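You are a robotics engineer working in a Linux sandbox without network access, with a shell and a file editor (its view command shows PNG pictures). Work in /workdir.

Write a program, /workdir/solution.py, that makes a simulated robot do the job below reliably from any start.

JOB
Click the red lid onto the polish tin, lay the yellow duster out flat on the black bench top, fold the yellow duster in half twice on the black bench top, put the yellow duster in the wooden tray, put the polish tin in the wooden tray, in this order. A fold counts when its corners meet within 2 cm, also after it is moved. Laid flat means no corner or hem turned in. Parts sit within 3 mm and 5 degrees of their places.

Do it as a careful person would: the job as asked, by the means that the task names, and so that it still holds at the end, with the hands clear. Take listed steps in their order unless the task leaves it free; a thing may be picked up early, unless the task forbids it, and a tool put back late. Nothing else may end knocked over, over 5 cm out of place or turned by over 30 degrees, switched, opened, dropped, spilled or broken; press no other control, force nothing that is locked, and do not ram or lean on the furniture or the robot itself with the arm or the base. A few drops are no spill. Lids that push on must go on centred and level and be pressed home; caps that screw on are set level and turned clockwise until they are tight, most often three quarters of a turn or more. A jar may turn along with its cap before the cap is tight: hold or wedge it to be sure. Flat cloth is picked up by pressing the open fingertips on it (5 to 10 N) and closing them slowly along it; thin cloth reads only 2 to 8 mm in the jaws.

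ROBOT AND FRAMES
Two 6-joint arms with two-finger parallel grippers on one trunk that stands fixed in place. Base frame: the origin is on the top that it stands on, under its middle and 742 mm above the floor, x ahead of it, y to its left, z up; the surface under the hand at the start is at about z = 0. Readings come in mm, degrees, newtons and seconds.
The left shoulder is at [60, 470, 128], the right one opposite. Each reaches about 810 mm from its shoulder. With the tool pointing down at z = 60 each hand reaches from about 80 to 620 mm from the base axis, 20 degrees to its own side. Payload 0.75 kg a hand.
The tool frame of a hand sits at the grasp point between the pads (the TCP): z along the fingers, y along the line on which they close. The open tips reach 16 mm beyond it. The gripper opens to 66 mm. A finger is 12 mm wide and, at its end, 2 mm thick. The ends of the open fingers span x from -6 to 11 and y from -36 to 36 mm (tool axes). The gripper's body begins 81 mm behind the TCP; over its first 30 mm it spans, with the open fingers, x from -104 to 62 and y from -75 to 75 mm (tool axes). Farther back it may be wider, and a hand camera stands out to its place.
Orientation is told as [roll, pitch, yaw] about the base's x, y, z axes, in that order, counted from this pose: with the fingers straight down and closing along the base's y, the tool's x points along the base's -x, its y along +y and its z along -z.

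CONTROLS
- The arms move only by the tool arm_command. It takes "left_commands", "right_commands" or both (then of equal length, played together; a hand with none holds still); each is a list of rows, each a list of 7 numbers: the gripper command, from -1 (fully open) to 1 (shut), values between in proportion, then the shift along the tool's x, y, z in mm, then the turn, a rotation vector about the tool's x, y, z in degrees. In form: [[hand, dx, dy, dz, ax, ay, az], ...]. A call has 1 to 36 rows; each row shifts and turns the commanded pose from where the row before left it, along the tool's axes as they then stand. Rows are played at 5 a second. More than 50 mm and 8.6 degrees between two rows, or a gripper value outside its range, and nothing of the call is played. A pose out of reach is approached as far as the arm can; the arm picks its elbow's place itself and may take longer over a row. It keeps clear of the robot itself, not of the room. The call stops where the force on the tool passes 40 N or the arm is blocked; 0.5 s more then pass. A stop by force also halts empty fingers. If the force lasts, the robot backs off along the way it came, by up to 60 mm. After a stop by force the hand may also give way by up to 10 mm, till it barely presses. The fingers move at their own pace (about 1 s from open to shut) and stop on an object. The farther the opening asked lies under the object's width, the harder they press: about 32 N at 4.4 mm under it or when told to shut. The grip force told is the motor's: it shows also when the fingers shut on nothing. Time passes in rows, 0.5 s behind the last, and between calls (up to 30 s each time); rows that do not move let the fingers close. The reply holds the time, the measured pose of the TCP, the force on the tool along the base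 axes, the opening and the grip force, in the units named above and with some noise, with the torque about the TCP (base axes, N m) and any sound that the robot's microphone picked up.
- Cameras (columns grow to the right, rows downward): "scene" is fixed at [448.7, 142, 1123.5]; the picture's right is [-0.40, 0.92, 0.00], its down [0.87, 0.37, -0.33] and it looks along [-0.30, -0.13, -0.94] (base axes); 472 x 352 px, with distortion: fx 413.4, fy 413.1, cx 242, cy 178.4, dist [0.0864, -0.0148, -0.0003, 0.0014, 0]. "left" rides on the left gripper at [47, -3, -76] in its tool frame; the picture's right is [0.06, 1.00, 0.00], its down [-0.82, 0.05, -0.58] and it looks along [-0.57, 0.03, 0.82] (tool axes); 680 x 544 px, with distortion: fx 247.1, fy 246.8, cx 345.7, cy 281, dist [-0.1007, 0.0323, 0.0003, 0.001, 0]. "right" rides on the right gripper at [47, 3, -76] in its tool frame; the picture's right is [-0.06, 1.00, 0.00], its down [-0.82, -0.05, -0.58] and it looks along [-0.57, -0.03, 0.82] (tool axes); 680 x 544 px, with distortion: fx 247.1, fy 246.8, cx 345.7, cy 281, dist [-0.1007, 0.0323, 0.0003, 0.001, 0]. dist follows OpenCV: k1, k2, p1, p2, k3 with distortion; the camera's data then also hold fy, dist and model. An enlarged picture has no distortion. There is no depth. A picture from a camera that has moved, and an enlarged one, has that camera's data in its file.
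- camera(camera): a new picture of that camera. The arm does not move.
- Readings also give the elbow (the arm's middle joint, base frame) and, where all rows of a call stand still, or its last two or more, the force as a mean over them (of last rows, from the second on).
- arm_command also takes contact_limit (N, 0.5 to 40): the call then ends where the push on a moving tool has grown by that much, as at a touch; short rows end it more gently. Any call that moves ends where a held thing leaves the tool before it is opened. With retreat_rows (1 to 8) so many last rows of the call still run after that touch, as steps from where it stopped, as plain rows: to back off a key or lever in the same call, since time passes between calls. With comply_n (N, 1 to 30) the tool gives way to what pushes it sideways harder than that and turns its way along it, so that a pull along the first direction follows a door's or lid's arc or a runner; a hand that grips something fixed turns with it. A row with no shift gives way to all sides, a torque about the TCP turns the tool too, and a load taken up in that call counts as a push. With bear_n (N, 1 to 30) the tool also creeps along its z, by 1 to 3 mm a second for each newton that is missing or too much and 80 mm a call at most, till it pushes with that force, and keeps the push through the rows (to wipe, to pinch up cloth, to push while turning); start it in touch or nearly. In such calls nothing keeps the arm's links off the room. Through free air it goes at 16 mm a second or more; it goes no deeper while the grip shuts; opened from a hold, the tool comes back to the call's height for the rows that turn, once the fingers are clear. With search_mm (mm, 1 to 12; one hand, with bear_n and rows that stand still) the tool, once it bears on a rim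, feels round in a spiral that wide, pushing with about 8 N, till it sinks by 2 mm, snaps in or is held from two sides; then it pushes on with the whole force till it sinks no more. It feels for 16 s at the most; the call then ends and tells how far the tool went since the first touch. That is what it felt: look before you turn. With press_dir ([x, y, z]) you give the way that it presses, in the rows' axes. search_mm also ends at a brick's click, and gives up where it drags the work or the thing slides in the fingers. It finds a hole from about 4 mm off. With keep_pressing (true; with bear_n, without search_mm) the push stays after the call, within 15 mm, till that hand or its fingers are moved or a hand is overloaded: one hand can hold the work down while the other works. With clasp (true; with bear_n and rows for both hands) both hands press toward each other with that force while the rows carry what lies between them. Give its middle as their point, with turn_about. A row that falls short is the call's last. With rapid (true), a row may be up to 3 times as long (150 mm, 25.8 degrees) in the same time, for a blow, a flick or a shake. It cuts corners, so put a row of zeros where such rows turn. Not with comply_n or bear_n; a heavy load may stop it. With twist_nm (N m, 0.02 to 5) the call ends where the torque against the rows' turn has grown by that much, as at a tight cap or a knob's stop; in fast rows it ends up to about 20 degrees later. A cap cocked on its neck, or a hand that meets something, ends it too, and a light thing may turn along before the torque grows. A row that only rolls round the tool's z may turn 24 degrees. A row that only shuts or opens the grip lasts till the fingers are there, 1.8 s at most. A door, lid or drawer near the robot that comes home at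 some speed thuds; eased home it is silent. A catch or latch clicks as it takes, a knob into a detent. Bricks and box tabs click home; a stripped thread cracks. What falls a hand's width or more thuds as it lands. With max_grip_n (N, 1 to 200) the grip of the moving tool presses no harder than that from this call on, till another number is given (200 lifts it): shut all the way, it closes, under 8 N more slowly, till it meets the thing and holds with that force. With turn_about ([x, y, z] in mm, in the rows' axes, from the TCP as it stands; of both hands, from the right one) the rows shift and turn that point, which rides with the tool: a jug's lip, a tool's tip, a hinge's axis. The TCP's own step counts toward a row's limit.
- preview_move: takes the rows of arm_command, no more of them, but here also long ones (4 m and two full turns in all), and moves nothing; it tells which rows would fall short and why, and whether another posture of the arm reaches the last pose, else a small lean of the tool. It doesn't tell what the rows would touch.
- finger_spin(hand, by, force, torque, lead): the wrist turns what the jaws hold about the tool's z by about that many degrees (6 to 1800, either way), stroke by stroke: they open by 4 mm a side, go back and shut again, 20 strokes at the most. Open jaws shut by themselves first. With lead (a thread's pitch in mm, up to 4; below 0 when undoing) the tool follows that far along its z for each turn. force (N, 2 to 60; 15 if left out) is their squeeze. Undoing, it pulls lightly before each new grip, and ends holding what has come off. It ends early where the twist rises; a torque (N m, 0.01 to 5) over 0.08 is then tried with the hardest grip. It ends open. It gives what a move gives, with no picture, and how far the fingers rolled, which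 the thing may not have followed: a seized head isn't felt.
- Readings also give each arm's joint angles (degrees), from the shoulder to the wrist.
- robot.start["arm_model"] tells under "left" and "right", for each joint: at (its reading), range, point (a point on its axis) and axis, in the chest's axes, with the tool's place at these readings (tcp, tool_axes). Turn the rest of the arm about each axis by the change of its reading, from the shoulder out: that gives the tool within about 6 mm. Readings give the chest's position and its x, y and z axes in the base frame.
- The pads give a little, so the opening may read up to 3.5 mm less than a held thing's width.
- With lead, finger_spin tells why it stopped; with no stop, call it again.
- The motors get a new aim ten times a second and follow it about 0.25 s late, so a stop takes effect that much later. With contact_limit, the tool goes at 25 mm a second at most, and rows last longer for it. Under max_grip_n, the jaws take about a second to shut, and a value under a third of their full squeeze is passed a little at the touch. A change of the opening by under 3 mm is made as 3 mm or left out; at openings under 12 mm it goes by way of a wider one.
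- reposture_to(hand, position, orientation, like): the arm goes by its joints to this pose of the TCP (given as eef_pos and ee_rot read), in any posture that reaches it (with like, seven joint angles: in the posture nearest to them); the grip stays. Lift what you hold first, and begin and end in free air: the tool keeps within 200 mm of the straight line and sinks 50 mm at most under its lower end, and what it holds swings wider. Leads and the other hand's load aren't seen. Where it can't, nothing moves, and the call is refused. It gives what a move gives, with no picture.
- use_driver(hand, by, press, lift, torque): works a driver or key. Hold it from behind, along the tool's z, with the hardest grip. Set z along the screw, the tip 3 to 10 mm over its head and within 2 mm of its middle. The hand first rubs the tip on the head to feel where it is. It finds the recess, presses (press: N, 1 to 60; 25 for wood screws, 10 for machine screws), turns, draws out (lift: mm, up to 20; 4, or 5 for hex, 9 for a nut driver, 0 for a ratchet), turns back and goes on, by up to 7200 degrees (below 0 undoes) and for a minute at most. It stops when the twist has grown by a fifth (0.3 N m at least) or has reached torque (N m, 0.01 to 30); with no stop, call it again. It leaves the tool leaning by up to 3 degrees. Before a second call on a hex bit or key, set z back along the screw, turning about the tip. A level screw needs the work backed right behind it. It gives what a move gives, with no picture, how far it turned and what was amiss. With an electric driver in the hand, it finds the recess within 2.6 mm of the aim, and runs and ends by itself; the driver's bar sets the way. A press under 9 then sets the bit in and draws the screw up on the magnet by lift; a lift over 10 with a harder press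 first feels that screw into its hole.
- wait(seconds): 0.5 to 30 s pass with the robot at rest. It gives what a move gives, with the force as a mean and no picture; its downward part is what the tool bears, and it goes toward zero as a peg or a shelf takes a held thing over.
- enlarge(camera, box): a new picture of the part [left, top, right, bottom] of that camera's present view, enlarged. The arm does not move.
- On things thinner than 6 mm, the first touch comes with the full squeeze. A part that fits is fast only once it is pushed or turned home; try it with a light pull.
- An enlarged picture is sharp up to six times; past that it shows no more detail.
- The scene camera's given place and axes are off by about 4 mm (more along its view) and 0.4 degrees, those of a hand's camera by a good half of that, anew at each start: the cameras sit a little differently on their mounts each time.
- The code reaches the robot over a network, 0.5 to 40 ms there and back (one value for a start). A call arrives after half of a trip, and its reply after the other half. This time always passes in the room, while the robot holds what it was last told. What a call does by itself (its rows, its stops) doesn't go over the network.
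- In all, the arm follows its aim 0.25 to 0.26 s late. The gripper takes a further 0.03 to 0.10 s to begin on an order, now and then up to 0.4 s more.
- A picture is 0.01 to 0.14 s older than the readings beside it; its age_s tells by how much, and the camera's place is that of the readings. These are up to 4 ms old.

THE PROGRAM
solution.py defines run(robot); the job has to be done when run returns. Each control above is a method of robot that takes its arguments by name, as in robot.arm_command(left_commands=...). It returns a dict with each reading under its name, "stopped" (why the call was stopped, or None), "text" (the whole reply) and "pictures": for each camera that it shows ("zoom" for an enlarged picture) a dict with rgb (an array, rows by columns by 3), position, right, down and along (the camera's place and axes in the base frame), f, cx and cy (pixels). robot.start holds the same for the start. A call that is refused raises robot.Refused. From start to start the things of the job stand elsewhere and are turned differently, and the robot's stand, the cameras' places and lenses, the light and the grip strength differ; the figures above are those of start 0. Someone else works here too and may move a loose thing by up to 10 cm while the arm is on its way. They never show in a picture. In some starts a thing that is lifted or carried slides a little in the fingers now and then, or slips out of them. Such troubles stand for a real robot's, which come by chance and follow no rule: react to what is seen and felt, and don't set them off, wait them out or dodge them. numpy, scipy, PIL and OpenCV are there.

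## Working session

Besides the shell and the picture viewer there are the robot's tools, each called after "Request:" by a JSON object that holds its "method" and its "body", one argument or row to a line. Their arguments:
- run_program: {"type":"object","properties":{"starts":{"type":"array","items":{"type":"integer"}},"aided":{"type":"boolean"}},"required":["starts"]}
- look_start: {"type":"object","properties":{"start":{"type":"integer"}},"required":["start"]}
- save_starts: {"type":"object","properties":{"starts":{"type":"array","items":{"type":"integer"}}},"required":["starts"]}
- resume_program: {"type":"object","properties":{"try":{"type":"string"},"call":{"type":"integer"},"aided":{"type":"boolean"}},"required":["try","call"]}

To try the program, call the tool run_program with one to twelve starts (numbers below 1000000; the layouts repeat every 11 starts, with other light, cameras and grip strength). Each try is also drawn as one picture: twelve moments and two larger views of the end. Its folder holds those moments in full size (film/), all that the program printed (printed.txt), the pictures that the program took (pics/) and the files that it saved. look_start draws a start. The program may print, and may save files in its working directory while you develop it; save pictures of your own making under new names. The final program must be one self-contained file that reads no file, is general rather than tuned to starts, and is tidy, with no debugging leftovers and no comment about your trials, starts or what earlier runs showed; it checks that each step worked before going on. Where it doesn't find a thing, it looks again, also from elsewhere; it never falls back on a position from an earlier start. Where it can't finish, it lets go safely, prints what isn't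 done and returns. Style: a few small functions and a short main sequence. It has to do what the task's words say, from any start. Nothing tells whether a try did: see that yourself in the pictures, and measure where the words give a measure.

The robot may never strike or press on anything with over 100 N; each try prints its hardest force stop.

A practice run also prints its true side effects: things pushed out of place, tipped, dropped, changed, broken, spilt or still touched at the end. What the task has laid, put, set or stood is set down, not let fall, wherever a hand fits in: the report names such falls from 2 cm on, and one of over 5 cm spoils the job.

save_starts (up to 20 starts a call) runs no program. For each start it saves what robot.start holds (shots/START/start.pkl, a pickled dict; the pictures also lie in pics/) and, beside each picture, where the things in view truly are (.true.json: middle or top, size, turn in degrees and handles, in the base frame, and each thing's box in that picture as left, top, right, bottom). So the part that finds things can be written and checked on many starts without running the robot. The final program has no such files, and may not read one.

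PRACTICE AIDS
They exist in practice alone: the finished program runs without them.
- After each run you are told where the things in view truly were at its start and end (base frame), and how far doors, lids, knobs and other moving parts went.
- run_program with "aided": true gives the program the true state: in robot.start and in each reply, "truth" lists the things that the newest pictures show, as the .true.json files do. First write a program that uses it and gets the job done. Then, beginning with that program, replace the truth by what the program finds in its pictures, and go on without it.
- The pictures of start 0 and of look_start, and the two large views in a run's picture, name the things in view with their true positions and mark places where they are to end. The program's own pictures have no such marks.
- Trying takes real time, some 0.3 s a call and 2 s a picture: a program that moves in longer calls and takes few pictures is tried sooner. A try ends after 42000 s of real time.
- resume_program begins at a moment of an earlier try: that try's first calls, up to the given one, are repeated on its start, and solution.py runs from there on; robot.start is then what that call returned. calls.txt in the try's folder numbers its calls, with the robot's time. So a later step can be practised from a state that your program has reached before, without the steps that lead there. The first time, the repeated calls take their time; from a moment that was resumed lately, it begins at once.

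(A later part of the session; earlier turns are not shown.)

Request:
{"method": "run_program", "body": {
  "starts": [200,201,202,203,204,205,206,207,208,209,210,212],
  "aided": true
}}

```text
start 200: the program ran to its end; ended at 856 s after 596 calls; force stops 0; side effects: none; picture: runs/049_start200/film.png
truly, at the start (base frame, mm): polish tin middle [290.0, -128.0, 18.0], turned 77.0 degrees; polish tin lid middle [280.0, -232.0, 7.0], turned 141.0 degrees; yellow duster middle [-142.0, -60.0, 20.0], its own corners [[-95.0, -93.0, 1.0], [-82.0, 40.0, 2.0], [-134.0, -115.0, 33.0], [-145.0, -173.0, 1.0]], 24% lying open; black bench top top [90.0, 0.0, 0.0], turned 90.0 degrees; wooden tray top [203.0, 213.0, 6.0], turned 86.0 degrees; wooden tray middle [203.0, 213.0, 14.0], turned 86.0 degrees
truly, at the end (base frame, mm): polish tin middle [278.0, -537.0, 18.0], turned 24.0 degrees; polish tin lid middle [278.0, -537.0, 33.0], turned 99.0 degrees; yellow duster middle [280.0, 202.0, 25.0], its own corners [[293.0, 120.0, 9.0], [293.0, 170.0, 23.0], [327.0, 168.0, 20.0], [296.0, 124.0, 11.0]], 19% lying open; black bench top top [90.0, 0.0, 0.0], turned 90.0 degrees; wooden tray top [203.0, 213.0, 6.0], turned 86.0 degrees; wooden tray middle [203.0, 213.0, 14.0], turned 86.0 degrees
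Stopped, as the time for laying the duster out is up: the duster is not folded and in the tray; the tin is not in the tray

start 201: the program ran to its end; ended at 774 s after 565 calls; force stops 0; side effects: none; picture: runs/049_start201/film.png
truly, at the start (base frame, mm): polish tin middle [287.0, -219.0, 18.0], turned -111.0 degrees; polish tin lid middle [325.0, -465.0, 7.0], turned -121.0 degrees; yellow duster middle [-170.0, -111.0, 25.0], its own corners [[-115.0, -114.0, 1.0], [-190.0, -9.0, 2.0], [-115.0, -147.0, 24.0], [-171.0, -222.0, 1.0]], 18% lying open; black bench top top [90.0, -100.0, 0.0], turned 90.0 degrees; wooden tray top [78.0, 219.0, 6.0], turned 95.0 degrees; wooden tray middle [78.0, 219.0, 14.0], turned 95.0 degrees
truly, at the end (base frame, mm): polish tin middle [-35.0, 261.0, 24.0], turned -73.0 degrees; polish tin lid middle [-35.0, 261.0, 39.0], turned -35.0 degrees; yellow duster middle [174.0, 178.0, 18.0], its own corners [[240.0, 120.0, 7.0], [204.0, 134.0, 7.0], [228.0, 127.0, 7.0], [237.0, 150.0, 7.0]], 20% lying open; black bench top top [90.0, -100.0, 0.0], turned 90.0 degrees; wooden tray top [78.0, 219.0, 6.0], turned 95.0 degrees; wooden tray middle [78.0, 219.0, 14.0], turned 95.0 degrees

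start 202: the program ran to its end; ended at 99 s after 83 calls; force stops 0; side effects: none; picture: runs/049_start202/film.png
truly, at the start (base frame, mm): polish tin middle [315.0, -193.0, 18.0], turned 44.0 degrees; polish tin lid middle [216.0, -525.0, 7.0], turned -7.0 degrees; yellow duster middle [-140.0, -101.0, 24.0], its own corners [[-86.0, -123.0, 1.0], [-107.0, 2.0, 2.0], [-109.0, -140.0, 25.0], [-179.0, -208.0, 1.0]], 19% lying open; black bench top top [90.0, -100.0, 0.0], turned 90.0 degrees; wooden tray top [213.0, 179.0, 6.0], turned 85.0 degrees; wooden tray middle [213.0, 179.0, 14.0], turned 85.0 degrees
truly, at the end (base frame, mm): polish tin middle [315.0, -193.0, 18.0], turned 44.0 degrees; polish tin lid middle [329.0, -215.0, 27.0], turned 43.0 degrees; yellow duster middle [-140.0, -101.0, 24.0], its own corners [[-86.0, -123.0, 1.0], [-107.0, 2.0, 2.0], [-109.0, -140.0, 25.0], [-179.0, -208.0, 1.0]], 19% lying open; black bench top top [90.0, -100.0, 0.0], turned 90.0 degrees; wooden tray top [213.0, 179.0, 6.0], turned 85.0 degrees; wooden tray middle [213.0, 179.0, 14.0], turned 85.0 degrees
Stopped, as the red lid is nowhere to be seen: the lid is not on the tin; the duster is not folded and in the tray; the tin is not in the tray

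start 203: the program ran to its end; ended at 471 s after 354 calls; force stops 0; side effects: none; picture: runs/049_start203/film.png
truly, at the start (base frame, mm): polish tin middle [343.0, -540.0, 18.0], turned 112.0 degrees; polish tin lid middle [269.0, -383.0, 7.0], turned -113.0 degrees; yellow duster middle [-135.0, -170.0, 24.0], its own corners [[-75.0, -199.0, 1.0], [-100.0, -77.0, 2.0], [-114.0, -216.0, 42.0], [-145.0, -284.0, 1.0]], 21% lying open; black bench top top [90.0, -100.0, 0.0], turned 90.0 degrees; wooden tray top [188.0, 237.0, 6.0], turned 107.0 degrees; wooden tray middle [188.0, 237.0, 14.0], turned 107.0 degrees
truly, at the end (base frame, mm): polish tin middle [72.0, 250.0, 24.0], turned -169.0 degrees; polish tin lid middle [72.0, 250.0, 39.0], turned -77.0 degrees; yellow duster middle [286.0, 214.0, 18.0], its own corners [[357.0, 171.0, 8.0], [356.0, 176.0, 7.0], [337.0, 165.0, 23.0], [359.0, 204.0, 19.0]], 20% lying open; black bench top top [90.0, -100.0, 0.0], turned 90.0 degrees; wooden tray top [188.0, 237.0, 6.0], turned 107.0 degrees; wooden tray middle [188.0, 237.0, 14.0], turned 107.0 degrees

start 204: the program ran to its end; ended at 948 s after 697 calls; force stops 0; side effects: none; picture: runs/049_start204/film.png
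truly, at the start (base frame, mm): polish tin middle [251.0, -212.0, 18.0], turned 168.0 degrees; polish tin lid middle [300.0, -333.0, 7.0], turned -88.0 degrees; yellow duster middle [-196.0, -110.0, 25.0], its own corners [[-164.0, -148.0, 1.0], [-145.0, -19.0, 2.0], [-147.0, -116.0, 59.0], [-212.0, -218.0, 7.0]], 18% lying open; black bench top top [90.0, -100.0, 0.0], turned 90.0 degrees; wooden tray top [73.0, 220.0, 6.0], turned 91.0 degrees
truly, at the end (base frame, mm): polish tin middle [-29.0, 263.0, 24.0], turned -162.0 degrees; polish tin lid middle [-29.0, 263.0, 39.0], turned -34.0 degrees; yellow duster middle [169.0, 174.0, 18.0], its own corners [[229.0, 116.0, 8.0], [214.0, 145.0, 12.0], [228.0, 111.0, 9.0], [225.0, 118.0, 7.0]], 20% lying open; black bench top top [90.0, -100.0, 0.0], turned 90.0 degrees; wooden tray top [73.0, 220.0, 6.0], turned 91.0 degrees; wooden tray middle [73.0, 220.0, 14.0], turned 91.0 degrees

start 205: the program ran to its end; ended at 812 s after 695 calls; force stops 0; side effects: none; picture: runs/049_start205/film.png
truly, at the start (base frame, mm): polish tin middle [100.0, 133.0, 18.0], turned 92.0 degrees; polish tin lid middle [64.0, 254.0, 7.0], turned 35.0 degrees; yellow duster middle [487.0, 30.0, 22.0], its own corners [[431.0, 61.0, 1.0], [433.0, -67.0, 2.0], [540.0, 110.0, 29.0], [514.0, 144.0, 1.0]], 23% lying open; black bench top top [260.0, -50.0, 0.0], turned -90.0 degrees; wooden tray top [235.0, -248.0, 6.0], turned -97.0 degrees; wooden tray middle [235.0, -248.0, 14.0], turned -97.0 degrees
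truly, at the end (base frame, mm): polish tin middle [280.0, 539.0, 18.0], turned 172.0 degrees; polish tin lid middle [280.0, 539.0, 33.0], turned 107.0 degrees; yellow duster middle [206.0, 256.0, 8.0], its own corners [[82.0, 367.0, 3.0], [375.0, 297.0, 3.0], [272.0, 354.0, 1.0], [161.0, 140.0, 2.0]], 46% lying open; black bench top top [260.0, -50.0, 0.0], turned -90.0 degrees; wooden tray top [235.0, -248.0, 6.0], turned -97.0 degrees; wooden tray middle [235.0, -248.0, 14.0], turned -97.0 degrees
Stopped, as the time for laying the duster out is up: the duster is not folded and in the tray; the tin is not in the tray

start 206: the program ran to its end; ended at 508 s after 384 calls; force stops 0; side effects: none; picture: runs/049_start206/film.png
truly, at the start (base frame, mm): polish tin middle [337.0, -382.0, 18.0], turned -163.0 degrees; polish tin lid middle [313.0, -189.0, 7.0], turned -130.0 degrees; yellow duster middle [-141.0, -80.0, 25.0], its own corners [[-93.0, -109.0, 1.0], [-103.0, 23.0, 2.0], [-108.0, -115.0, 35.0], [-178.0, -186.0, 1.0]], 20% lying open; black bench top top [90.0, 0.0, 0.0], turned 90.0 degrees; wooden tray top [132.0, 213.0, 6.0], turned 95.0 degrees; wooden tray middle [132.0, 213.0, 14.0], turned 95.0 degrees
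truly, at the end (base frame, mm): polish tin middle [22.0, 251.0, 24.0], turned -97.0 degrees; polish tin lid middle [22.0, 251.0, 39.0], turned -97.0 degrees; yellow duster middle [225.0, 166.0, 20.0], its own corners [[282.0, 111.0, 38.0], [293.0, 127.0, 7.0], [293.0, 112.0, 7.0], [280.0, 113.0, 7.0]], 20% lying open; black bench top top [90.0, 0.0, 0.0], turned 90.0 degrees; wooden tray top [132.0, 213.0, 6.0], turned 95.0 degrees; wooden tray middle [132.0, 213.0, 14.0], turned 95.0 degrees

start 207: the program ran to its end; ended at 540 s after 422 calls; force stops 0; side effects: none; picture: runs/049_start207/film.png
truly, at the start (base frame, mm): polish tin middle [309.0, -303.0, 18.0], turned 141.0 degrees; polish tin lid middle [295.0, -422.0, 7.0], turned -18.0 degrees; yellow duster middle [-132.0, -76.0, 25.0], its own corners [[-83.0, -110.0, 1.0], [-99.0, 26.0, 2.0], [-110.0, -138.0, 14.0], [-179.0, -189.0, 1.0]], 20% lying open; black bench top top [90.0, 0.0, 0.0], turned 90.0 degrees; wooden tray top [206.0, 222.0, 6.0], turned 104.0 degrees; wooden tray middle [206.0, 222.0, 14.0], turned 104.0 degrees
truly, at the end (base frame, mm): polish tin middle [88.0, 245.0, 24.0], turned -169.0 degrees; polish tin lid middle [88.0, 245.0, 39.0], turned 55.0 degrees; yellow duster middle [305.0, 193.0, 20.0], its own corners [[378.0, 166.0, 7.0], [347.0, 144.0, 7.0], [375.0, 148.0, 12.0], [374.0, 182.0, 7.0]], 19% lying open; black bench top top [90.0, 0.0, 0.0], turned 90.0 degrees; wooden tray top [206.0, 222.0, 6.0], turned 104.0 degrees; wooden tray middle [206.0, 222.0, 14.0], turned 104.0 degrees

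start 208: the program ran to its end; ended at 816 s after 567 calls; force stops 1, the hardest at 52 N; side effects: none; picture: runs/049_start208/film.png
truly, at the start (base frame, mm): polish tin middle [343.0, -267.0, 18.0], turned 96.0 degrees; polish tin lid middle [268.0, -511.0, 7.0], turned 130.0 degrees; yellow duster middle [-189.0, -143.0, 22.0], its own corners [[-142.0, -154.0, 1.0], [-171.0, -23.0, 1.0], [-146.0, -175.0, 12.0], [-155.0, -261.0, 1.0]], 23% lying open; black bench top top [90.0, -100.0, 0.0], turned 90.0 degrees; wooden tray top [189.0, 247.0, 6.0], turned 99.0 degrees; wooden tray middle [189.0, 247.0, 14.0], turned 99.0 degrees
truly, at the end (base frame, mm): polish tin middle [275.0, -539.0, 18.0], turned 61.0 degrees; polish tin lid middle [275.0, -539.0, 33.0], turned 142.0 degrees; yellow duster middle [167.0, -128.0, 12.0], its own corners [[353.0, -111.0, 1.0], [58.0, -104.0, 29.0], [114.0, -117.0, 1.0], [140.0, -225.0, 14.0]], 44% lying open; black bench top top [90.0, -100.0, 0.0], turned 90.0 degrees; wooden tray top [189.0, 247.0, 6.0], turned 99.0 degrees; wooden tray middle [189.0, 247.0, 14.0], turned 99.0 degrees
Stopped, as the time for laying the duster out is up: the duster is not folded and in the tray; the tin is not in the tray

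start 209: the program ran to its end; ended at 652 s after 474 calls; force stops 0; side effects: none; picture: runs/049_start209/film.png
truly, at the start (base frame, mm): polish tin middle [277.0, -281.0, 18.0], turned 155.0 degrees; polish tin lid middle [351.0, -390.0, 7.0], turned 147.0 degrees; yellow duster middle [-152.0, -170.0, 23.0], its own corners [[-108.0, -198.0, 1.0], [-106.0, -56.0, 2.0], [-104.0, -203.0, 45.0], [-201.0, -278.0, 1.0]], 23% lying open; black bench top top [90.0, -100.0, 0.0], turned 90.0 degrees; wooden tray top [218.0, 224.0, 6.0], turned 96.0 degrees; wooden tray middle [218.0, 224.0, 14.0], turned 96.0 degrees
truly, at the end (base frame, mm): polish tin middle [105.0, 260.0, 24.0], turned -163.0 degrees; polish tin lid middle [105.0, 260.0, 39.0], turned -146.0 degrees; yellow duster middle [306.0, 182.0, 18.0], its own corners [[382.0, 128.0, 19.0], [369.0, 130.0, 18.0], [357.0, 125.0, 7.0], [372.0, 129.0, 7.0]], 21% lying open; black bench top top [90.0, -100.0, 0.0], turned 90.0 degrees; wooden tray top [218.0, 224.0, 6.0], turned 96.0 degrees; wooden tray middle [218.0, 224.0, 14.0], turned 96.0 degrees

start 210: the program ran to its end; ended at 816 s after 582 calls; force stops 0; side effects: none; picture: runs/049_start210/film.png
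truly, at the start (base frame, mm): polish tin middle [333.0, -314.0, 18.0], turned 115.0 degrees; polish tin lid middle [254.0, -461.0, 7.0], turned 87.0 degrees; yellow duster middle [-141.0, -60.0, 23.0], its own corners [[-80.0, -84.0, 1.0], [-99.0, 50.0, 2.0], [-107.0, -101.0, 10.0], [-190.0, -171.0, 1.0]], 22% lying open; black bench top top [90.0, 0.0, 0.0], turned 90.0 degrees; wooden tray top [145.0, 232.0, 6.0], turned 97.0 degrees; wooden tray middle [145.0, 232.0, 14.0], turned 97.0 degrees
truly, at the end (base frame, mm): polish tin middle [284.0, -535.0, 18.0], turned 86.0 degrees; polish tin lid middle [284.0, -535.0, 33.0], turned 86.0 degrees; yellow duster middle [223.0, -131.0, 3.0], its own corners [[377.0, 25.0, 13.0], [117.0, -40.0, 5.0], [62.0, -281.0, 1.0], [374.0, -284.0, 3.0]], 96% lying open; black bench top top [90.0, 0.0, 0.0], turned 90.0 degrees; wooden tray top [145.0, 232.0, 6.0], turned 97.0 degrees; wooden tray middle [145.0, 232.0, 14.0], turned 97.0 degrees
Stopped, as the time for laying the duster out is up: the duster is not folded and in the tray; the tin is not in the tray

start 212: the program ran to its end; ended at 435 s after 329 calls; force stops 0; side effects: none; picture: runs/049_start212/film.png
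truly, at the start (base frame, mm): polish tin middle [287.0, -219.0, 18.0], turned -111.0 degrees; polish tin lid middle [325.0, -465.0, 7.0], turned -121.0 degrees; yellow duster middle [-170.0, -111.0, 25.0], its own corners [[-115.0, -114.0, 1.0], [-190.0, -9.0, 2.0], [-115.0, -146.0, 24.0], [-171.0, -222.0, 1.0]], 18% lying open; black bench top top [90.0, -100.0, 0.0], turned 90.0 degrees; wooden tray top [78.0, 219.0, 6.0], turned 95.0 degrees
truly, at the end (base frame, mm): polish tin middle [-35.0, 260.0, 24.0], turned -74.0 degrees; polish tin lid middle [-35.0, 260.0, 39.0], turned -36.0 degrees; yellow duster middle [175.0, 184.0, 16.0], its own corners [[209.0, 117.0, 7.0], [239.0, 126.0, 15.0], [239.0, 120.0, 11.0], [230.0, 119.0, 8.0]], 20% lying open; black bench top top [90.0, -100.0, 0.0], turned 90.0 degrees; wooden tray top [78.0, 219.0, 6.0], turned 95.0 degrees; wooden tray middle [78.0, 219.0, 14.0], turned 95.0 degrees
```

```bash
cd /workdir; python3 dev/o17.py 049; for s in 200 201 203 204 205 206 207 208 209 210 212; do echo == $s; grep -E "^> (fold|hoist|square)|shut|slid,|hang|LIE" runs/049_start$s/log.txt | awk '/^> fold_once/{p=1} /^> (sheet|draw)/{p=0} p' | grep -v -E "cover=0\.(3[3-9]|4[0-6]|5[4-9]|[6-9])" | sed -E 's/sides=\[[^]]*\] //; s/   duster //; s/Tray.*//' | cut -c1-190; done
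```

```text
200 | 1:22 2:22 F 3:38 + 4:45 -t 5:82 * 6:83 tug 7:100 *t 8:78 tug 9:101 FOLD1 10:50(10,319,319) FOLD2 <l3.5 r3.8> 11:25(9,12,12) HOIST 12:19(30,58,58) 13:19(30,58,58) OVER 14:17 D 15:29 D 16:40 - 17:75 -t 18:91 * 19:81 tug 20:98 *t 21:76 tug 22:99 *t 23:81 tug 24:100 FOLD1 25:50(32,316,316) FOLD2 <l2.0 r3.2> <l3.2> 26:25(15,22,22) HOIST 27:18(34,60,59) 28:18(34,60,59) 

201 | 1:17 2:16 F 3:29 D 4:37 + 5:51 tug 6:53 -t 7:55 D 8:51 tug 9:58 + 10:74 -t 11:87 * 12:76 tug 13:97 -t 14:88 tug 15:93 * 16:82 tug 17:100 *t 18:80 tug 19:100 FOLD1 20:50(23,317,317) FOLD2 <l2.8 r3.1> <l9.6> 21:27(27,43,42) HOIST 22:24(31,51,51) JOG  23:23(30,43,43) 24:23(30,43,43) JOG  25:19(30,39,39) 26:19(30,39,39) 27:19 28:19 

202 | [left] 

203 | 1:21 2:20 F 3:24 D 4:44 + 5:46 - 6:66 -t 7:91 * 8:84 tug 9:100 FOLD1 10:49(15,312,312) FOLD2 <l3.8 r4.0> 11:26(16,26,26) HOIST 12:24(38,61,61) JOG  13:22(39,51,51) 14:22(39,51,51) JOG  15:18(35,45,45) 16:18(35,45,45) 17:18 18:18 

204 | 1:16 2:16 F 3:20 D 4:29 + 5:34 -t 6:46 -t 7:70 + 8:74 -t MISS 9:70 - 10:70 tug 11:71 -t MISS 12:69 -t -t -t + 13:64 -t 14:64 + 15:91 - 16:96 tug 17:98 *t 18:80 tug 19:100 tug 20:100 tug 21:100 * 22:83 tug 23:100 tug 24:100 tug 25:100 FOLD1 26:50(32,319,319) FOLD2 <l2.0 r3.6> <l2.9> <l6.6> 27:26 HOIST 28:24(28,40,40) JOG  29:22(33,38,38) 30:22(33,38,38) JOG  31:19(33,37,37) 32:19(33,37,37) 33:19 34:19 

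205 | 1:22 2:22 F 3:25 D 4:36 + 5:41 - 6:33 D 7:34 -t 8:52 + 9:50 - 10:64 + [left] 11:45 - MISS 12:44 D MISS 13:44 - MISS 14:44 D MISS 15:44 D MISS 16:44 D MISS 17:44 D MISS 18:44 D MISS 19:44 D MISS 20:44 D MISS 21:44 D MISS 22:44 D MISS 23:44 D MISS 24:44 D MISS 25:44 D MISS 26:44 D MISS 27:44 D MISS 28:44 D MISS 29:44 D MISS 30:44 D MISS 31:44 

206 | 1:11 2:10 F 3:24 D 4:45 - MISS 5:47 - 6:71 -t 7:84 *t 8:76 tug 9:100 tug 10:101 FOLD1 11:50(15,315,315) FOLD2 <l3.9 r3.5> 12:25(16,19,9) HOIST 13:24(28,32,26) JOG  14:22(38,42,19) 15:22(38,42,19) JOG  16:20(31,37,19) 17:20(31,37,19) 18:20 19:20 

207 | 1:17 2:16 F 3:34 + 4:38 D 5:31 - 6:61 -t 7:68 + 8:95 tug 9:97 tug 10:97 tug 11:97 FOLD1 12:49(16,315,315) FOLD2 <l3.2 r3.1> 13:26(6,34,34) HOIST 14:23(33,54,54) JOG  15:22(29,47,47) 16:22(29,47,47) JOG  17:18(29,47,47) 18:18(29,47,47) 19:18 20:18 

208 | 1:21 2:20 F 3:18 D 4:53 tug 5:53 +t 6:98 tug 7:99 tug 8:100 FOLD1 9:50(7,318,318) FOLD2 <l3.5 r3.2> 10:25(9,15,14) HOIST 11:18(42,53,44) 12:18(42,53,44) OVER 13:25 D 14:32 +t 15:27 tug 16:38 -t 17:60 + 18:64 -t 19:90 * 20:81 tug 21:100 FOLD1 22:50(13,313,313) FOLD2 <l2.6 r2.9> [force] <l2.0 r4.1> <l4.1> 23:27 24:27 D 25:31 tug 26:32 - 27:42 

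209 | 1:22 2:22 F 3:31 D 4:36 + 5:35 -t 6:35 +t 7:37 tug 8:39 D 9:40 tug 10:50 +t 11:50 tug 12:52 -t 13:92 tug 14:96 tug 15:98 FOLD1 16:48(12,319,319) FOLD2 <l4.3 r4.3> 17:26(16,17,13) HOIST 18:24(18,23,22) JOG  19:24(16,28,26) 20:24(16,28,26) JOG  21:20(16,28,25) 22:20(16,28,25) 23:20 24:20 

210 | 1:18 2:17 F 3:34 D 4:40 +t 5:64 -t 6:94 tug 7:96 *t 8:76 tug 9:101 FOLD1 10:50(19,316,316) FOLD2 <l2.0 r3.2> <l2.8> <l3.5> 11:26 HOIST 12:23(111,145,143) 13:23(111,145,143) OVER 14:22 D 15:44 tug 16:54 -t 17:58 + MISS 18:56 +t 19:71 tug 20:74 -t 21:72 + 22:86 *t MISS 23:82 *t 24:64 tug 25:83 *t 26:60 tug 27:95 

212 | 1:16 2:16 F 3:27 D 4:46 +t 5:73 -t 6:96 tug 7:98 FOLD1 8:49(19,319,319) FOLD2 <l2.9 r3.5> <l3.8> 9:26(17,32,31) HOIST 10:23(22,27,26) JOG  11:22(18,29,28) 12:22(18,29,28) JOG  13:19(21,32,31) 14:19(21,32,31) 15:19 16:19 

== 200
> fold_once t=312 .
hang w=[2.5, 2.5] [[386, -224, 24], [81, -255, 33], [70, -276, 36], [382, -233, 21]] open 0.11 top 183.0 pairs 24 all 320 xy 320
LIE 10 t=346 cover=0.502 frame=[319.9 158.2] [[394, -157, 1], [78, -166, 1], [76, -176, 2], [394, -164, 1]] open 0.51 top 16.0 pairs 10 all 319 xy 319
> fold_again t=346 .
   shut t=364 46 {'left': 3.5, 'right': 3.8}
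hang w=[3.2, 3.8] [[518, -144, 18], [515, -144, 22], [502, -154, 22], [524, -148, 24]] open 0.07 top 178.0 pairs 16 all 23 xy 23
LIE 11 t=380 cover=0.253 frame=[162.3 160.5] [[331, -141, 3], [328, -138, 2], [323, -149, 1], [330, -144, 5]] open 0.26 top 21.0 pairs 9 all 12 xy 12
> hoist t=380 left [255.1 -66.5   0. ]
LIE 12 t=412 cover=0.187 frame=[147.6 176.7] [[288, 132, 7], [314, 147, 7], [313, 154, 11], [324, 177, 14]] open 0.2 top 67.0 pairs 30 all 58 xy 58
LIE 13 t=412 cover=0.189 frame=[148.  177.4] [[288, 132, 7], [314, 147, 7], [313, 154, 11], [324, 177, 14]] open 0.2 top 67.0 pairs 30 all 58 xy 58
LIE 14 t=441 cover=0.167 frame=[166.8 170.4] [[282, -278, 1], [328, -213, 1], [197, -234, 4], [283, -239, 7]] open 0.2 top 60.0 pairs 86 all 133 xy 133
LIE 15 t=474 cover=0.294 frame=[157.3 266. ] [[355, -369, 1], [376, -399, 22], [278, -155, 14], [319, -414, 11]] open 0.32 top 67.0 pairs 262 all 263 xy 263
hang w=[2.0, 3.0] [[475, -32, 277], [467, -243, 291], [494, -294, 120], [498, -36, 49]] open 0.13 top 322.0 pairs 229 all 320 xy 263
hang w=[2.8, 2.5] [[474, -277, 318], [470, -300, 97], [493, -68, 46], [476, -84, 284]] open 0.14 top 349.0 pairs 239 all 344 xy 233
hang w=[2.5, 3.2] [[74, -314, 51], [39, -294, 299], [15, -62, 285], [21, -37, 47]] open 0.16 top 314.0 pairs 251 all 360 xy 282
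hang w=[2.2, 2.2] [[-26, -29, 49], [29, -310, 54], [44, -299, 288], [41, -80, 277]] open 0.19 top 315.0 pairs 243 all 367 xy 286
hang w=[2.2, 2.5] [[50, -34, 277], [10, -65, 44], [47, -340, 39], [34, -306, 279]] open 0.13 top 308.0 pairs 243 all 388 xy 306
> fold_once t=746 .
hang w=[2.5, 2.5] [[75, -252, 31], [92, -273, 53], [386, -233, 21], [380, -232, 26]] open 0.11 top 181.0 pairs 35 all 312 xy 312
LIE 25 t=782 cover=0.498 frame=[321.  158.1] [[77, -171, 1], [99, -155, 17], [393, -168, 1], [390, -157, 1]] open 0.51 top 17.0 pairs 32 all 316 xy 316
> fold_again t=782 .
   shut t=799 46 {'left': 2.0, 'right': 3.2}
   shut t=809 51 {'left': 3.2}
hang w=[3.0, 3.2] [[505, -151, 18], [491, -135, 40], [538, -144, 26], [537, -138, 22]] open 0.1 top 177.0 pairs 31 all 50 xy 48
LIE 26 t=824 cover=0.249 frame=[158.6 167.6] [[337, -144, 4], [323, -148, 1], [333, -135, 7], [336, -130, 3]] open 0.26 top 24.0 pairs 15 all 22 xy 22
> hoist t=824 left [256.1 -68.5   0. ]
LIE 27 t=856 cover=0.180 frame=[159.4 159.1] [[293, 120, 9], [293, 170, 23], [327, 168, 20], [296, 124, 11]] open 0.19 top 64.0 pairs 34 all 60 xy 59
LIE 28 t=856 cover=0.182 frame=[159.7 160.5] [[293, 120, 9], [293, 170, 23], [327, 168, 20], [296, 124, 11]] open 0.19 top 64.0 pairs 34 all 60 xy 59
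== 201
> fold_once t=583 .
hang w=[2.5, 2.5] [[386, -229, 21], [83, -264, 53], [75, -245, 34], [375, -231, 27]] open 0.09 top 186.0 pairs 28 all 312 xy 311
LIE 20 t=619 cover=0.503 frame=[323.7 158.3] [[396, -165, 1], [98, -158, 14], [79, -163, 2], [382, -153, 4]] open 0.5 top 18.0 pairs 23 all 317 xy 317
> fold_again t=619 .
   shut t=640 46 {'left': 2.8, 'right': 3.1}
   shut t=649 51 {'left': 9.6}
hang w=[7.4, 3.1] [[518, -148, 25], [497, -152, 49], [506, -153, 22], [524, -132, 26]] open 0.09 top 181.0 pairs 28 all 41 xy 34
LIE 21 t=665 cover=0.268 frame=[162.4 177.9] [[330, -142, 4], [305, -165, 1], [328, -152, 6], [327, -129, 9]] open 0.28 top 27.0 pairs 27 all 43 xy 42
> hoist t=665 left [254.4 -80.4   0. ]
LIE 22 t=697 cover=0.241 frame=[166.4 164.4] [[195, 160, 8], [156, 177, 7], [186, 168, 7], [207, 179, 12]] open 0.25 top 44.0 pairs 31 all 51 xy 51
> square_up t=697 .
   slid, off by [-5.8  6.4  0.7]
LIE 23 t=711 cover=0.231 frame=[158.6 156. ] [[240, 122, 7], [200, 137, 7], [226, 131, 7], [237, 152, 7]] open 0.24 top 35.0 pairs 30 all 43 xy 43
LIE 24 t=711 cover=0.231 frame=[158.7 156. ] [[240, 122, 7], [200, 137, 7], [226, 131, 7], [237, 152, 7]] open 0.24 top 35.0 pairs 30 all 43 xy 43
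> square_up t=711 .
   slid, off by [-2.2  3.6  0.5]
LIE 25 t=726 cover=0.191 frame=[154.6 150.1] [[240, 120, 7], [204, 134, 7], [228, 127, 7], [237, 150, 7]] open 0.2 top 47.0 pairs 30 all 39 xy 39
LIE 26 t=726 cover=0.190 frame=[154.4 150.1] [[240, 120, 7], [204, 134, 7], [228, 127, 7], [237, 150, 7]] open 0.2 top 47.0 pairs 30 all 39 xy 39
LIE 27 t=748 cover=0.191 frame=[154.4 150.2] [[240, 120, 7], [204, 134, 7], [228, 127, 7], [237, 150, 7]] open 0.2 top 47.0 pairs 30 all 39 xy 39
LIE 28 t=772 cover=0.191 frame=[154.6 150.1] [[240, 120, 7], [204, 134, 7], [228, 127, 7], [237, 150, 7]] open 0.2 top 47.0 pairs 30 all 39 xy 39
== 203
> fold_once t=299 .
hang w=[2.5, 2.3] [[386, -238, 24], [78, -256, 32], [73, -254, 37], [380, -250, 26]] open 0.09 top 184.0 pairs 14 all 314 xy 313
LIE 10 t=335 cover=0.492 frame=[156.6 320. ] [[387, -167, 1], [75, -155, 1], [76, -170, 1], [380, -172, 10]] open 0.5 top 17.0 pairs 15 all 312 xy 312
> fold_again t=335 .
   shut t=351 46 {'left': 3.8, 'right': 4.0}
hang w=[3.6, 3.6] [[518, -154, 25], [504, -143, 19], [513, -157, 37], [529, -152, 33]] open 0.07 top 184.0 pairs 19 all 30 xy 27
LIE 11 t=366 cover=0.259 frame=[162.1 166.1] [[337, -142, 4], [340, -132, 1], [326, -154, 4], [333, -142, 12]] open 0.26 top 26.0 pairs 16 all 26 xy 26
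> hoist t=366 left [259. -69.   0.]
LIE 12 t=398 cover=0.236 frame=[162.5 164.9] [[294, 214, 11], [292, 221, 7], [285, 193, 11], [311, 248, 12]] open 0.25 top 39.0 pairs 38 all 61 xy 61
> square_up t=398 .
   slid, off by [-6.4  1.4  1.5]
LIE 13 t=412 cover=0.218 frame=[154.3 149.3] [[356, 174, 9], [354, 183, 7], [337, 165, 21], [356, 212, 19]] open 0.23 top 39.0 pairs 39 all 51 xy 51
LIE 14 t=412 cover=0.218 frame=[154.5 149.4] [[356, 174, 9], [354, 183, 7], [337, 165, 21], [356, 212, 19]] open 0.23 top 39.0 pairs 39 all 51 xy 51
> square_up t=412 .
   slid, off by [-6.5 -0.2  0.9]
LIE 15 t=426 cover=0.181 frame=[159.9 140. ] [[357, 171, 8], [356, 176, 7], [337, 165, 23], [359, 204, 19]] open 0.2 top 50.0 pairs 35 all 45 xy 45
LIE 16 t=426 cover=0.181 frame=[158.6 140. ] [[357, 171, 8], [356, 176, 7], [337, 165, 23], [359, 204, 19]] open 0.2 top 50.0 pairs 35 all 45 xy 45
LIE 17 t=447 cover=0.181 frame=[159.9 140. ] [[357, 171, 8], [356, 176, 7], [337, 165, 23], [359, 204, 19]] open 0.2 top 50.0 pairs 35 all 45 xy 45
LIE 18 t=470 cover=0.181 frame=[159.7 140.1] [[357, 171, 8], [356, 176, 7], [337, 165, 23], [359, 204, 19]] open 0.2 top 50.0 pairs 35 all 45 xy 45
== 204
> fold_once t=740 .
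hang w=[2.4, 2.7] [[76, -261, 33], [366, -225, 45], [385, -239, 23], [78, -275, 43]] open 0.09 top 183.0 pairs 32 all 310 xy 310
LIE 26 t=776 cover=0.504 frame=[324.4 157.9] [[80, -166, 1], [375, -142, 1], [399, -162, 6], [90, -174, 5]] open 0.52 top 15.0 pairs 32 all 319 xy 319
> fold_again t=776 .
   shut t=797 46 {'left': 2.0, 'right': 3.6}
   shut t=807 51 {'left': 2.9}
   shut t=822 56 {'left': 6.6}
hang w=[3.6, 3.6] [[510, -146, 26], [511, -126, 36], [530, -153, 29], [498, -156, 44]] open 0.08 top 183.0 pairs 34 all 35 xy 33
LIE 27 t=837 cover=0.255 frame=[162.8 161.9] [[332, -148, 1], [320, -129, 4], [337, -154, 16], [313, -160, 1]] open 0.26 top 23.0 pairs 29 all 33 xy 32
> hoist t=837 left [260.6 -77.2   0. ]
LIE 28 t=870 cover=0.238 frame=[156.  158.4] [[194, 173, 10], [179, 197, 11], [196, 161, 14], [188, 173, 7]] open 0.24 top 31.0 pairs 28 all 40 xy 40
> square_up t=870 .
   slid, off by [-5.2  4.9  0.4]
LIE 29 t=884 cover=0.221 frame=[153.1 158.5] [[229, 119, 8], [213, 148, 11], [229, 114, 11], [225, 121, 7]] open 0.23 top 36.0 pairs 33 all 38 xy 38
LIE 30 t=884 cover=0.221 frame=[153.1 158.5] [[229, 119, 8], [213, 148, 11], [229, 114, 11], [225, 121, 7]] open 0.23 top 36.0 pairs 33 all 38 xy 38
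> square_up t=884 .
   slid, off by [-4.1  7.3  0.4]
LIE 31 t=899 cover=0.193 frame=[162.4 149.2] [[229, 116, 8], [214, 145, 12], [228, 111, 9], [225, 118, 7]] open 0.2 top 49.0 pairs 33 all 37 xy 37
LIE 32 t=899 cover=0.193 frame=[156.2 154.9] [[229, 116, 8], [214, 145, 12], [228, 111, 9], [225, 118, 7]] open 0.2 top 49.0 pairs 33 all 37 xy 37
LIE 33 t=920 cover=0.193 frame=[163.1 149. ] [[229, 116, 8], [214, 145, 12], [228, 111, 9], [225, 118, 7]] open 0.2 top 49.0 pairs 33 all 37 xy 37
LIE 34 t=946 cover=0.193 frame=[162.2 149.2] [[229, 116, 8], [214, 145, 12], [228, 111, 9], [225, 118, 7]] open 0.2 top 49.0 pairs 33 all 37 xy 37
== 205
== 206
> fold_once t=329 .
hang w=[2.6, 2.3] [[387, -244, 26], [385, -228, 23], [76, -259, 32], [74, -262, 42]] open 0.12 top 184.0 pairs 16 all 314 xy 314
LIE 11 t=365 cover=0.498 frame=[322.1 157.2] [[400, -169, 13], [397, -161, 1], [87, -175, 1], [85, -181, 2]] open 0.51 top 15.0 pairs 15 all 315 xy 315
> fold_again t=365 .
   shut t=387 46 {'left': 3.9, 'right': 3.5}
hang w=[3.8, 3.5] [[542, -133, 25], [523, -133, 21], [509, -143, 21], [506, -142, 19]] open 0.07 top 177.0 pairs 19 all 38 xy 37
LIE 12 t=402 cover=0.246 frame=[158.1 160.9] [[339, -136, 19], [337, -132, 4], [332, -138, 3], [333, -140, 1]] open 0.25 top 22.0 pairs 16 all 19 xy 9
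> hoist t=402 left [260.4 -63.2   0. ]
LIE 13 t=434 cover=0.244 frame=[167.5 165.1] [[243, 148, 34], [260, 159, 9], [251, 151, 7], [235, 151, 7]] open 0.26 top 38.0 pairs 28 all 32 xy 26
> square_up t=434 .
   slid, off by [-3.6  6.3  1.6]
LIE 14 t=447 cover=0.219 frame=[156.5 151.5] [[277, 120, 45], [293, 129, 7], [294, 114, 7], [280, 115, 7]] open 0.23 top 45.0 pairs 38 all 42 xy 19
LIE 15 t=447 cover=0.219 frame=[156.5 152. ] [[277, 120, 45], [293, 129, 7], [294, 114, 7], [280, 115, 7]] open 0.23 top 45.0 pairs 38 all 42 xy 19
> square_up t=447 .
   slid, off by [-4.8  4.   1.9]
LIE 16 t=464 cover=0.199 frame=[176.1 139.4] [[282, 111, 38], [293, 127, 7], [293, 112, 7], [280, 113, 7]] open 0.2 top 49.0 pairs 31 all 37 xy 19
LIE 17 t=464 cover=0.199 frame=[176.1 139.2] [[282, 111, 38], [293, 127, 7], [293, 112, 7], [280, 113, 7]] open 0.2 top 49.0 pairs 31 all 37 xy 19
LIE 18 t=483 cover=0.199 frame=[176.1 139.1] [[282, 111, 38], [293, 127, 7], [293, 112, 7], [280, 113, 7]] open 0.2 top 49.0 pairs 31 all 37 xy 19
LIE 19 t=507 cover=0.199 frame=[176.1 139.1] [[282, 111, 38], [293, 127, 7], [293, 112, 7], [280, 113, 7]] open 0.2 top 49.0 pairs 31 all 37 xy 19
== 207
> fold_once t=364 .
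hang w=[2.3, 2.3] [[76, -257, 34], [76, -278, 38], [386, -247, 23], [387, -231, 26]] open 0.1 top 180.0 pairs 21 all 315 xy 315
LIE 12 t=399 cover=0.492 frame=[321.  155.3] [[81, -164, 3], [82, -172, 2], [393, -167, 1], [396, -151, 1]] open 0.51 top 17.0 pairs 16 all 315 xy 315
> fold_again t=399 .
   shut t=420 46 {'left': 3.2, 'right': 3.1}
hang w=[3.1, 3.1] [[509, -144, 18], [499, -168, 38], [530, -172, 50], [532, -145, 20]] open 0.09 top 181.0 pairs 33 all 47 xy 40
LIE 13 t=435 cover=0.255 frame=[161.6 168.6] [[334, -146, 1], [314, -168, 1], [310, -168, 6], [335, -145, 4]] open 0.27 top 35.0 pairs 6 all 34 xy 34
> hoist t=435 left [258.1 -81.3   0. ]
LIE 14 t=467 cover=0.234 frame=[167.  160.5] [[327, 194, 7], [296, 180, 7], [329, 180, 10], [343, 207, 7]] open 0.24 top 37.0 pairs 33 all 54 xy 54
> square_up t=467 .
   slid, off by [-4.9  2.   1.6]
LIE 15 t=480 cover=0.222 frame=[160.7 151.3] [[378, 166, 7], [345, 145, 7], [374, 147, 12], [374, 182, 7]] open 0.23 top 36.0 pairs 29 all 47 xy 47
LIE 16 t=480 cover=0.222 frame=[160.7 151.4] [[378, 166, 7], [345, 145, 7], [374, 147, 12], [374, 182, 7]] open 0.23 top 36.0 pairs 29 all 47 xy 47
> square_up t=480 .
   slid, off by [-5.9  3.6  0.9]
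LIE 17 t=495 cover=0.184 frame=[163.2 144.3] [[378, 166, 7], [347, 144, 7], [375, 148, 12], [374, 182, 7]] open 0.19 top 49.0 pairs 29 all 47 xy 47
LIE 18 t=495 cover=0.184 frame=[163.2 144.3] [[378, 166, 7], [347, 144, 7], [375, 148, 12], [374, 182, 7]] open 0.19 top 49.0 pairs 29 all 47 xy 47
LIE 19 t=513 cover=0.184 frame=[163.  144.4] [[378, 166, 7], [347, 144, 7], [375, 148, 12], [374, 182, 7]] open 0.19 top 49.0 pairs 29 all 47 xy 47
LIE 20 t=538 cover=0.184 frame=[163.5 144.4] [[378, 166, 7], [347, 144, 7], [375, 148, 12], [374, 182, 7]] open 0.19 top 49.0 pairs 29 all 47 xy 47
== 208
> fold_once t=252 .
hang w=[2.6, 2.6] [[67, -265, 33], [73, -263, 28], [385, -237, 19], [381, -245, 24]] open 0.1 top 182.0 pairs 10 all 320 xy 319
LIE 9 t=288 cover=0.503 frame=[323.5 157.9] [[75, -181, 3], [76, -174, 1], [393, -167, 1], [392, -168, 5]] open 0.51 top 15.0 pairs 7 all 318 xy 318
> fold_again t=288 .
   shut t=304 46 {'left': 3.5, 'right': 3.2}
hang w=[3.5, 3.2] [[509, -157, 26], [509, -151, 19], [515, -154, 19], [527, -148, 24]] open 0.08 top 178.0 pairs 14 all 20 xy 20
LIE 10 t=319 cover=0.254 frame=[164.1 159.5] [[322, -153, 1], [327, -145, 2], [329, -148, 3], [330, -142, 8]] open 0.26 top 18.0 pairs 9 all 15 xy 14
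> hoist t=319 left [259.3 -68.4   0. ]
LIE 11 t=352 cover=0.182 frame=[153.2 164.2] [[280, 202, 19], [280, 204, 7], [294, 181, 7], [314, 220, 36]] open 0.2 top 62.0 pairs 42 all 53 xy 44
LIE 12 t=352 cover=0.185 frame=[154.1 164.7] [[280, 202, 19], [280, 204, 7], [294, 181, 7], [314, 220, 36]] open 0.2 top 62.0 pairs 42 all 53 xy 44
LIE 13 t=386 cover=0.251 frame=[147.9 290.1] [[229, -7, 1], [253, -12, 1], [271, -165, 1], [276, -128, 1]] open 0.28 top 59.0 pairs 37 all 163 xy 163
LIE 14 t=415 cover=0.320 frame=[148.5 316. ] [[173, -208, 1], [243, -183, 6], [307, -353, 1], [292, -290, 7]] open 0.34 top 44.0 pairs 74 all 197 xy 197
hang w=[2.9, 4.1] [[63, -63, 273], [94, -128, 132], [40, -263, 268], [65, -244, 211]] open 0.23 top 346.0 pairs 158 all 201 xy 201
LIE 15 t=449 cover=0.272 frame=[312.5 134.2] [[345, -21, 13], [393, -140, 1], [360, -275, 4], [314, -276, 1]] open 0.3 top 41.0 pairs 129 all 257 xy 257
hang w=[2.6, 2.9] [[445, -42, 300], [534, -78, 92], [452, -281, 72], [476, -293, 274]] open 0.16 top 330.0 pairs 229 all 330 xy 253
hang w=[2.6, 3.2] [[30, -48, 22], [49, -47, 323], [30, -202, 302], [9, -182, 70]] open 0.15 top 331.0 pairs 158 all 320 xy 156
hang w=[2.9, 2.9] [[466, -287, 327], [476, -66, 265], [492, -71, 49], [472, -309, 84]] open 0.13 top 352.0 pairs 241 all 353 xy 243
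hang w=[2.0, 3.2] [[57, -327, 51], [37, -34, 42], [26, -63, 278], [26, -296, 282]] open 0.17 top 316.0 pairs 238 all 355 xy 294
LIE 21 t=630 cover=1.002 frame=[318.4 317.3] [[63, -328, 1], [64, -17, 10], [376, -18, 11], [378, -318, 1]] open 1.0 top 11.0 pairs 311 all 441 xy 441
> fold_once t=630 .
hang w=[2.6, 2.3] [[382, -238, 19], [73, -283, 41], [73, -259, 31], [371, -239, 22]] open 0.11 top 183.0 pairs 26 all 313 xy 312
LIE 22 t=666 cover=0.505 frame=[321.7 157.8] [[390, -174, 1], [78, -175, 14], [77, -176, 1], [379, -167, 2]] open 0.51 top 15.0 pairs 13 all 313 xy 313
> fold_again t=666 .
   shut t=687 46 {'left': 2.6, 'right': 2.9}
   shut t=696 51 {'left': 2.0, 'right': 4.1}
   shut t=711 56 {'left': 4.1}
hang w=[2.3, 4.1] [[518, -146, 39], [492, -145, 28], [505, -140, 12], [517, -138, 38]] open 0.08 top 183.0 pairs 21 all 31 xy 26
LIE 23 t=726 cover=0.268 frame=[176.6 166.3] [[319, -131, 5], [321, -145, 1], [341, -124, 9], [319, -124, 4]] open 0.27 top 32.0 pairs 23 all 30 xy 29
LIE 24 t=726 cover=0.269 frame=[177.1 166.5] [[319, -131, 5], [321, -145, 1], [341, -124, 9], [319, -124, 4]] open 0.27 top 32.0 pairs 23 all 30 xy 29
LIE 25 t=756 cover=0.310 frame=[211.7 209.5] [[267, -455, 1], [294, -243, 36], [201, -292, 11], [238, -389, 1]] open 0.33 top 36.0 pairs 108 all 217 xy 214
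LIE 26 t=771 cover=0.320 frame=[205.5 224.1] [[201, -451, 1], [180, -235, 35], [101, -296, 1], [157, -393, 1]] open 0.33 top 35.0 pairs 105 all 220 xy 217
hang w=[3.5, 1.7] [[558, -114, 78], [472, -54, 332], [460, -91, 150], [473, -226, 254]] open 0.14 top 334.0 pairs 225 all 275 xy 172
== 209
> fold_once t=471 .
hang w=[2.5, 1.8] [[388, -218, 24], [385, -234, 27], [80, -296, 42], [86, -272, 37]] open 0.12 top 185.0 pairs 25 all 318 xy 318
LIE 16 t=505 cover=0.483 frame=[317.4 154.9] [[400, -156, 2], [392, -161, 7], [82, -176, 13], [83, -172, 2]] open 0.51 top 16.0 pairs 12 all 319 xy 319
> fold_again t=505 .
   shut t=527 46 {'left': 4.3, 'right': 4.3}
hang w=[4.3, 4.0] [[527, -151, 23], [534, -159, 45], [478, -157, 31], [485, -146, 28]] open 0.08 top 179.0 pairs 24 all 58 xy 56
LIE 17 t=542 cover=0.257 frame=[161.7 162.7] [[334, -151, 6], [321, -154, 15], [329, -155, 1], [332, -148, 4]] open 0.27 top 26.0 pairs 16 all 17 xy 13
> hoist t=542 left [257.7 -73.3   0. ]
LIE 18 t=575 cover=0.240 frame=[164.2 157.8] [[347, 162, 14], [332, 168, 21], [327, 154, 7], [336, 165, 7]] open 0.25 top 39.0 pairs 18 all 23 xy 22
> square_up t=575 .
   slid, off by [-4.1  2.3  1.8]
LIE 19 t=588 cover=0.235 frame=[161.9 151. ] [[382, 128, 18], [368, 130, 20], [356, 125, 7], [371, 129, 7]] open 0.24 top 32.0 pairs 16 all 28 xy 26
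LIE 20 t=588 cover=0.235 frame=[161.6 151.1] [[382, 128, 18], [368, 130, 20], [356, 125, 7], [371, 129, 7]] open 0.24 top 32.0 pairs 16 all 28 xy 26
> square_up t=588 .
   slid, off by [-5.1  0.6  1.7]
LIE 21 t=603 cover=0.199 frame=[161.7 141.3] [[382, 128, 19], [369, 130, 18], [357, 125, 7], [372, 129, 7]] open 0.21 top 44.0 pairs 16 all 28 xy 25
LIE 22 t=603 cover=0.199 frame=[161.6 141.3] [[382, 128, 19], [369, 130, 18], [357, 125, 7], [372, 129, 7]] open 0.21 top 44.0 pairs 16 all 28 xy 25
LIE 23 t=622 cover=0.199 frame=[161.1 141.3] [[382, 128, 19], [369, 130, 18], [357, 125, 7], [372, 129, 7]] open 0.21 top 44.0 pairs 16 all 28 xy 25
LIE 24 t=650 cover=0.199 frame=[160.7 141.3] [[382, 128, 19], [369, 130, 18], [357, 125, 7], [372, 129, 7]] open 0.21 top 44.0 pairs 16 all 28 xy 25
== 210
> fold_once t=301 .
hang w=[2.5, 2.0] [[387, -232, 19], [383, -231, 24], [73, -250, 33], [77, -282, 48]] open 0.11 top 185.0 pairs 36 all 315 xy 315
LIE 10 t=336 cover=0.503 frame=[321.9 158.5] [[399, -166, 1], [394, -154, 1], [83, -172, 4], [86, -167, 22]] open 0.52 top 22.0 pairs 19 all 316 xy 316
> fold_again t=336 .
   shut t=353 46 {'left': 2.0, 'right': 3.2}
   shut t=362 51 {'left': 2.8}
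   shut t=372 56 {'left': 3.5}
hang w=[3.5, 3.0] [[527, -149, 25], [529, -139, 24], [513, -132, 19], [498, -131, 27]] open 0.08 top 179.0 pairs 17 all 34 xy 34
LIE 11 t=387 cover=0.256 frame=[168.2 159.3] [[337, -144, 1], [334, -138, 1], [333, -129, 1], [323, -133, 1]] open 0.27 top 21.0 pairs 11 all 18 xy 18
> hoist t=387 left [259.2 -64.9   0. ]
LIE 12 t=419 cover=0.226 frame=[208.1 144.5] [[272, 179, 7], [313, 188, 31], [305, 189, 10], [181, 243, 7]] open 0.22 top 63.0 pairs 111 all 145 xy 143
LIE 13 t=419 cover=0.229 frame=[209.2 145.8] [[272, 179, 7], [313, 188, 31], [305, 189, 10], [181, 243, 7]] open 0.22 top 63.0 pairs 111 all 145 xy 143
LIE 14 t=452 cover=0.216 frame=[143.4 236. ] [[274, -134, 1], [272, -143, 1], [294, -21, 1], [174, -47, 1]] open 0.26 top 62.0 pairs 123 all 137 xy 137
LIE 16 t=498 cover=0.535 frame=[207.2 343. ] [[311, -273, 1], [352, -341, 1], [274, -141, 2], [75, -199, 2]] open 0.56 top 36.0 pairs 207 all 311 xy 311
hang w=[2.2, 3.5] [[492, -287, 195], [500, -319, 233], [514, -164, 87], [503, -59, 285]] open 0.2 top 327.0 pairs 224 all 265 xy 260
hang w=[2.2, 2.5] [[53, -61, 62], [54, -177, 53], [57, -233, 336], [66, -34, 267]] open 0.18 top 336.0 pairs 211 all 324 xy 199
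hang w=[2.5, 4.5] [[476, -333, 281], [453, -285, 68], [512, 5, 132], [475, -66, 243]] open 0.18 top 317.0 pairs 220 all 371 xy 340
hang w=[2.0, 2.5] [[18, -307, 32], [28, -260, 250], [38, -58, 277], [33, -39, 35]] open 0.15 top 312.0 pairs 243 all 350 xy 268
hang w=[3.0, 2.2] [[55, 4, 22], [68, -211, 50], [35, -226, 269], [63, 26, 261]] open 0.11 top 307.0 pairs 240 all 338 xy 254
hang w=[3.0, 2.8] [[29, -80, 310], [6, -23, 122], [52, -260, 56], [33, -246, 313]] open 0.16 top 350.0 pairs 250 all 312 xy 241
== 212
> fold_once t=247 .
hang w=[2.6, 2.6] [[389, -227, 20], [377, -207, 24], [72, -229, 33], [76, -252, 38]] open 0.12 top 183.0 pairs 24 all 317 xy 317
LIE 8 t=283 cover=0.491 frame=[318.7 155.7] [[399, -169, 1], [391, -152, 1], [80, -169, 2], [84, -175, 1]] open 0.51 top 20.0 pairs 19 all 319 xy 319
> fold_again t=283 .
   shut t=300 46 {'left': 2.9, 'right': 3.5}
   shut t=310 51 {'left': 3.8}
hang w=[3.8, 3.5] [[526, -152, 33], [532, -135, 23], [522, -153, 21], [527, -162, 37]] open 0.08 top 183.0 pairs 21 all 31 xy 27
LIE 9 t=325 cover=0.256 frame=[161.7 165.7] [[332, -143, 4], [338, -126, 9], [338, -142, 3], [324, -154, 2]] open 0.27 top 23.0 pairs 17 all 32 xy 31
> hoist t=325 left [257. -74.   0.]
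LIE 10 t=357 cover=0.227 frame=[162.2 152.7] [[174, 139, 9], [182, 164, 17], [183, 160, 8], [174, 161, 7]] open 0.24 top 35.0 pairs 22 all 27 xy 26
> square_up t=357 .
   slid, off by [-4.9  4.2  2.6]
LIE 11 t=372 cover=0.222 frame=[159.3 159.9] [[209, 117, 7], [230, 136, 14], [227, 131, 9], [218, 132, 9]] open 0.24 top 37.0 pairs 18 all 29 xy 28
LIE 12 t=372 cover=0.222 frame=[159.  159.9] [[209, 117, 7], [230, 136, 14], [227, 131, 9], [218, 132, 9]] open 0.24 top 37.0 pairs 18 all 29 xy 28
> square_up t=372 .
   slid, off by [-3.2  4.9  1.9]
LIE 13 t=386 cover=0.189 frame=[156.5 146.1] [[209, 117, 7], [239, 126, 15], [239, 120, 11], [230, 119, 8]] open 0.2 top 45.0 pairs 21 all 32 xy 31
LIE 14 t=386 cover=0.189 frame=[156.5 146.3] [[209, 117, 7], [239, 126, 15], [239, 120, 11], [230, 119, 8]] open 0.2 top 45.0 pairs 21 all 32 xy 31
LIE 15 t=407 cover=0.189 frame=[156.9 146.3] [[209, 117, 7], [239, 126, 15], [239, 120, 11], [230, 119, 8]] open 0.2 top 45.0 pairs 21 all 32 xy 31
LIE 16 t=434 cover=0.189 frame=[156.4 146.3] [[209, 117, 7], [239, 126, 15], [239, 120, 11], [230, 119, 8]] open 0.2 top 45.0 pairs 21 all 32 xy 31
```

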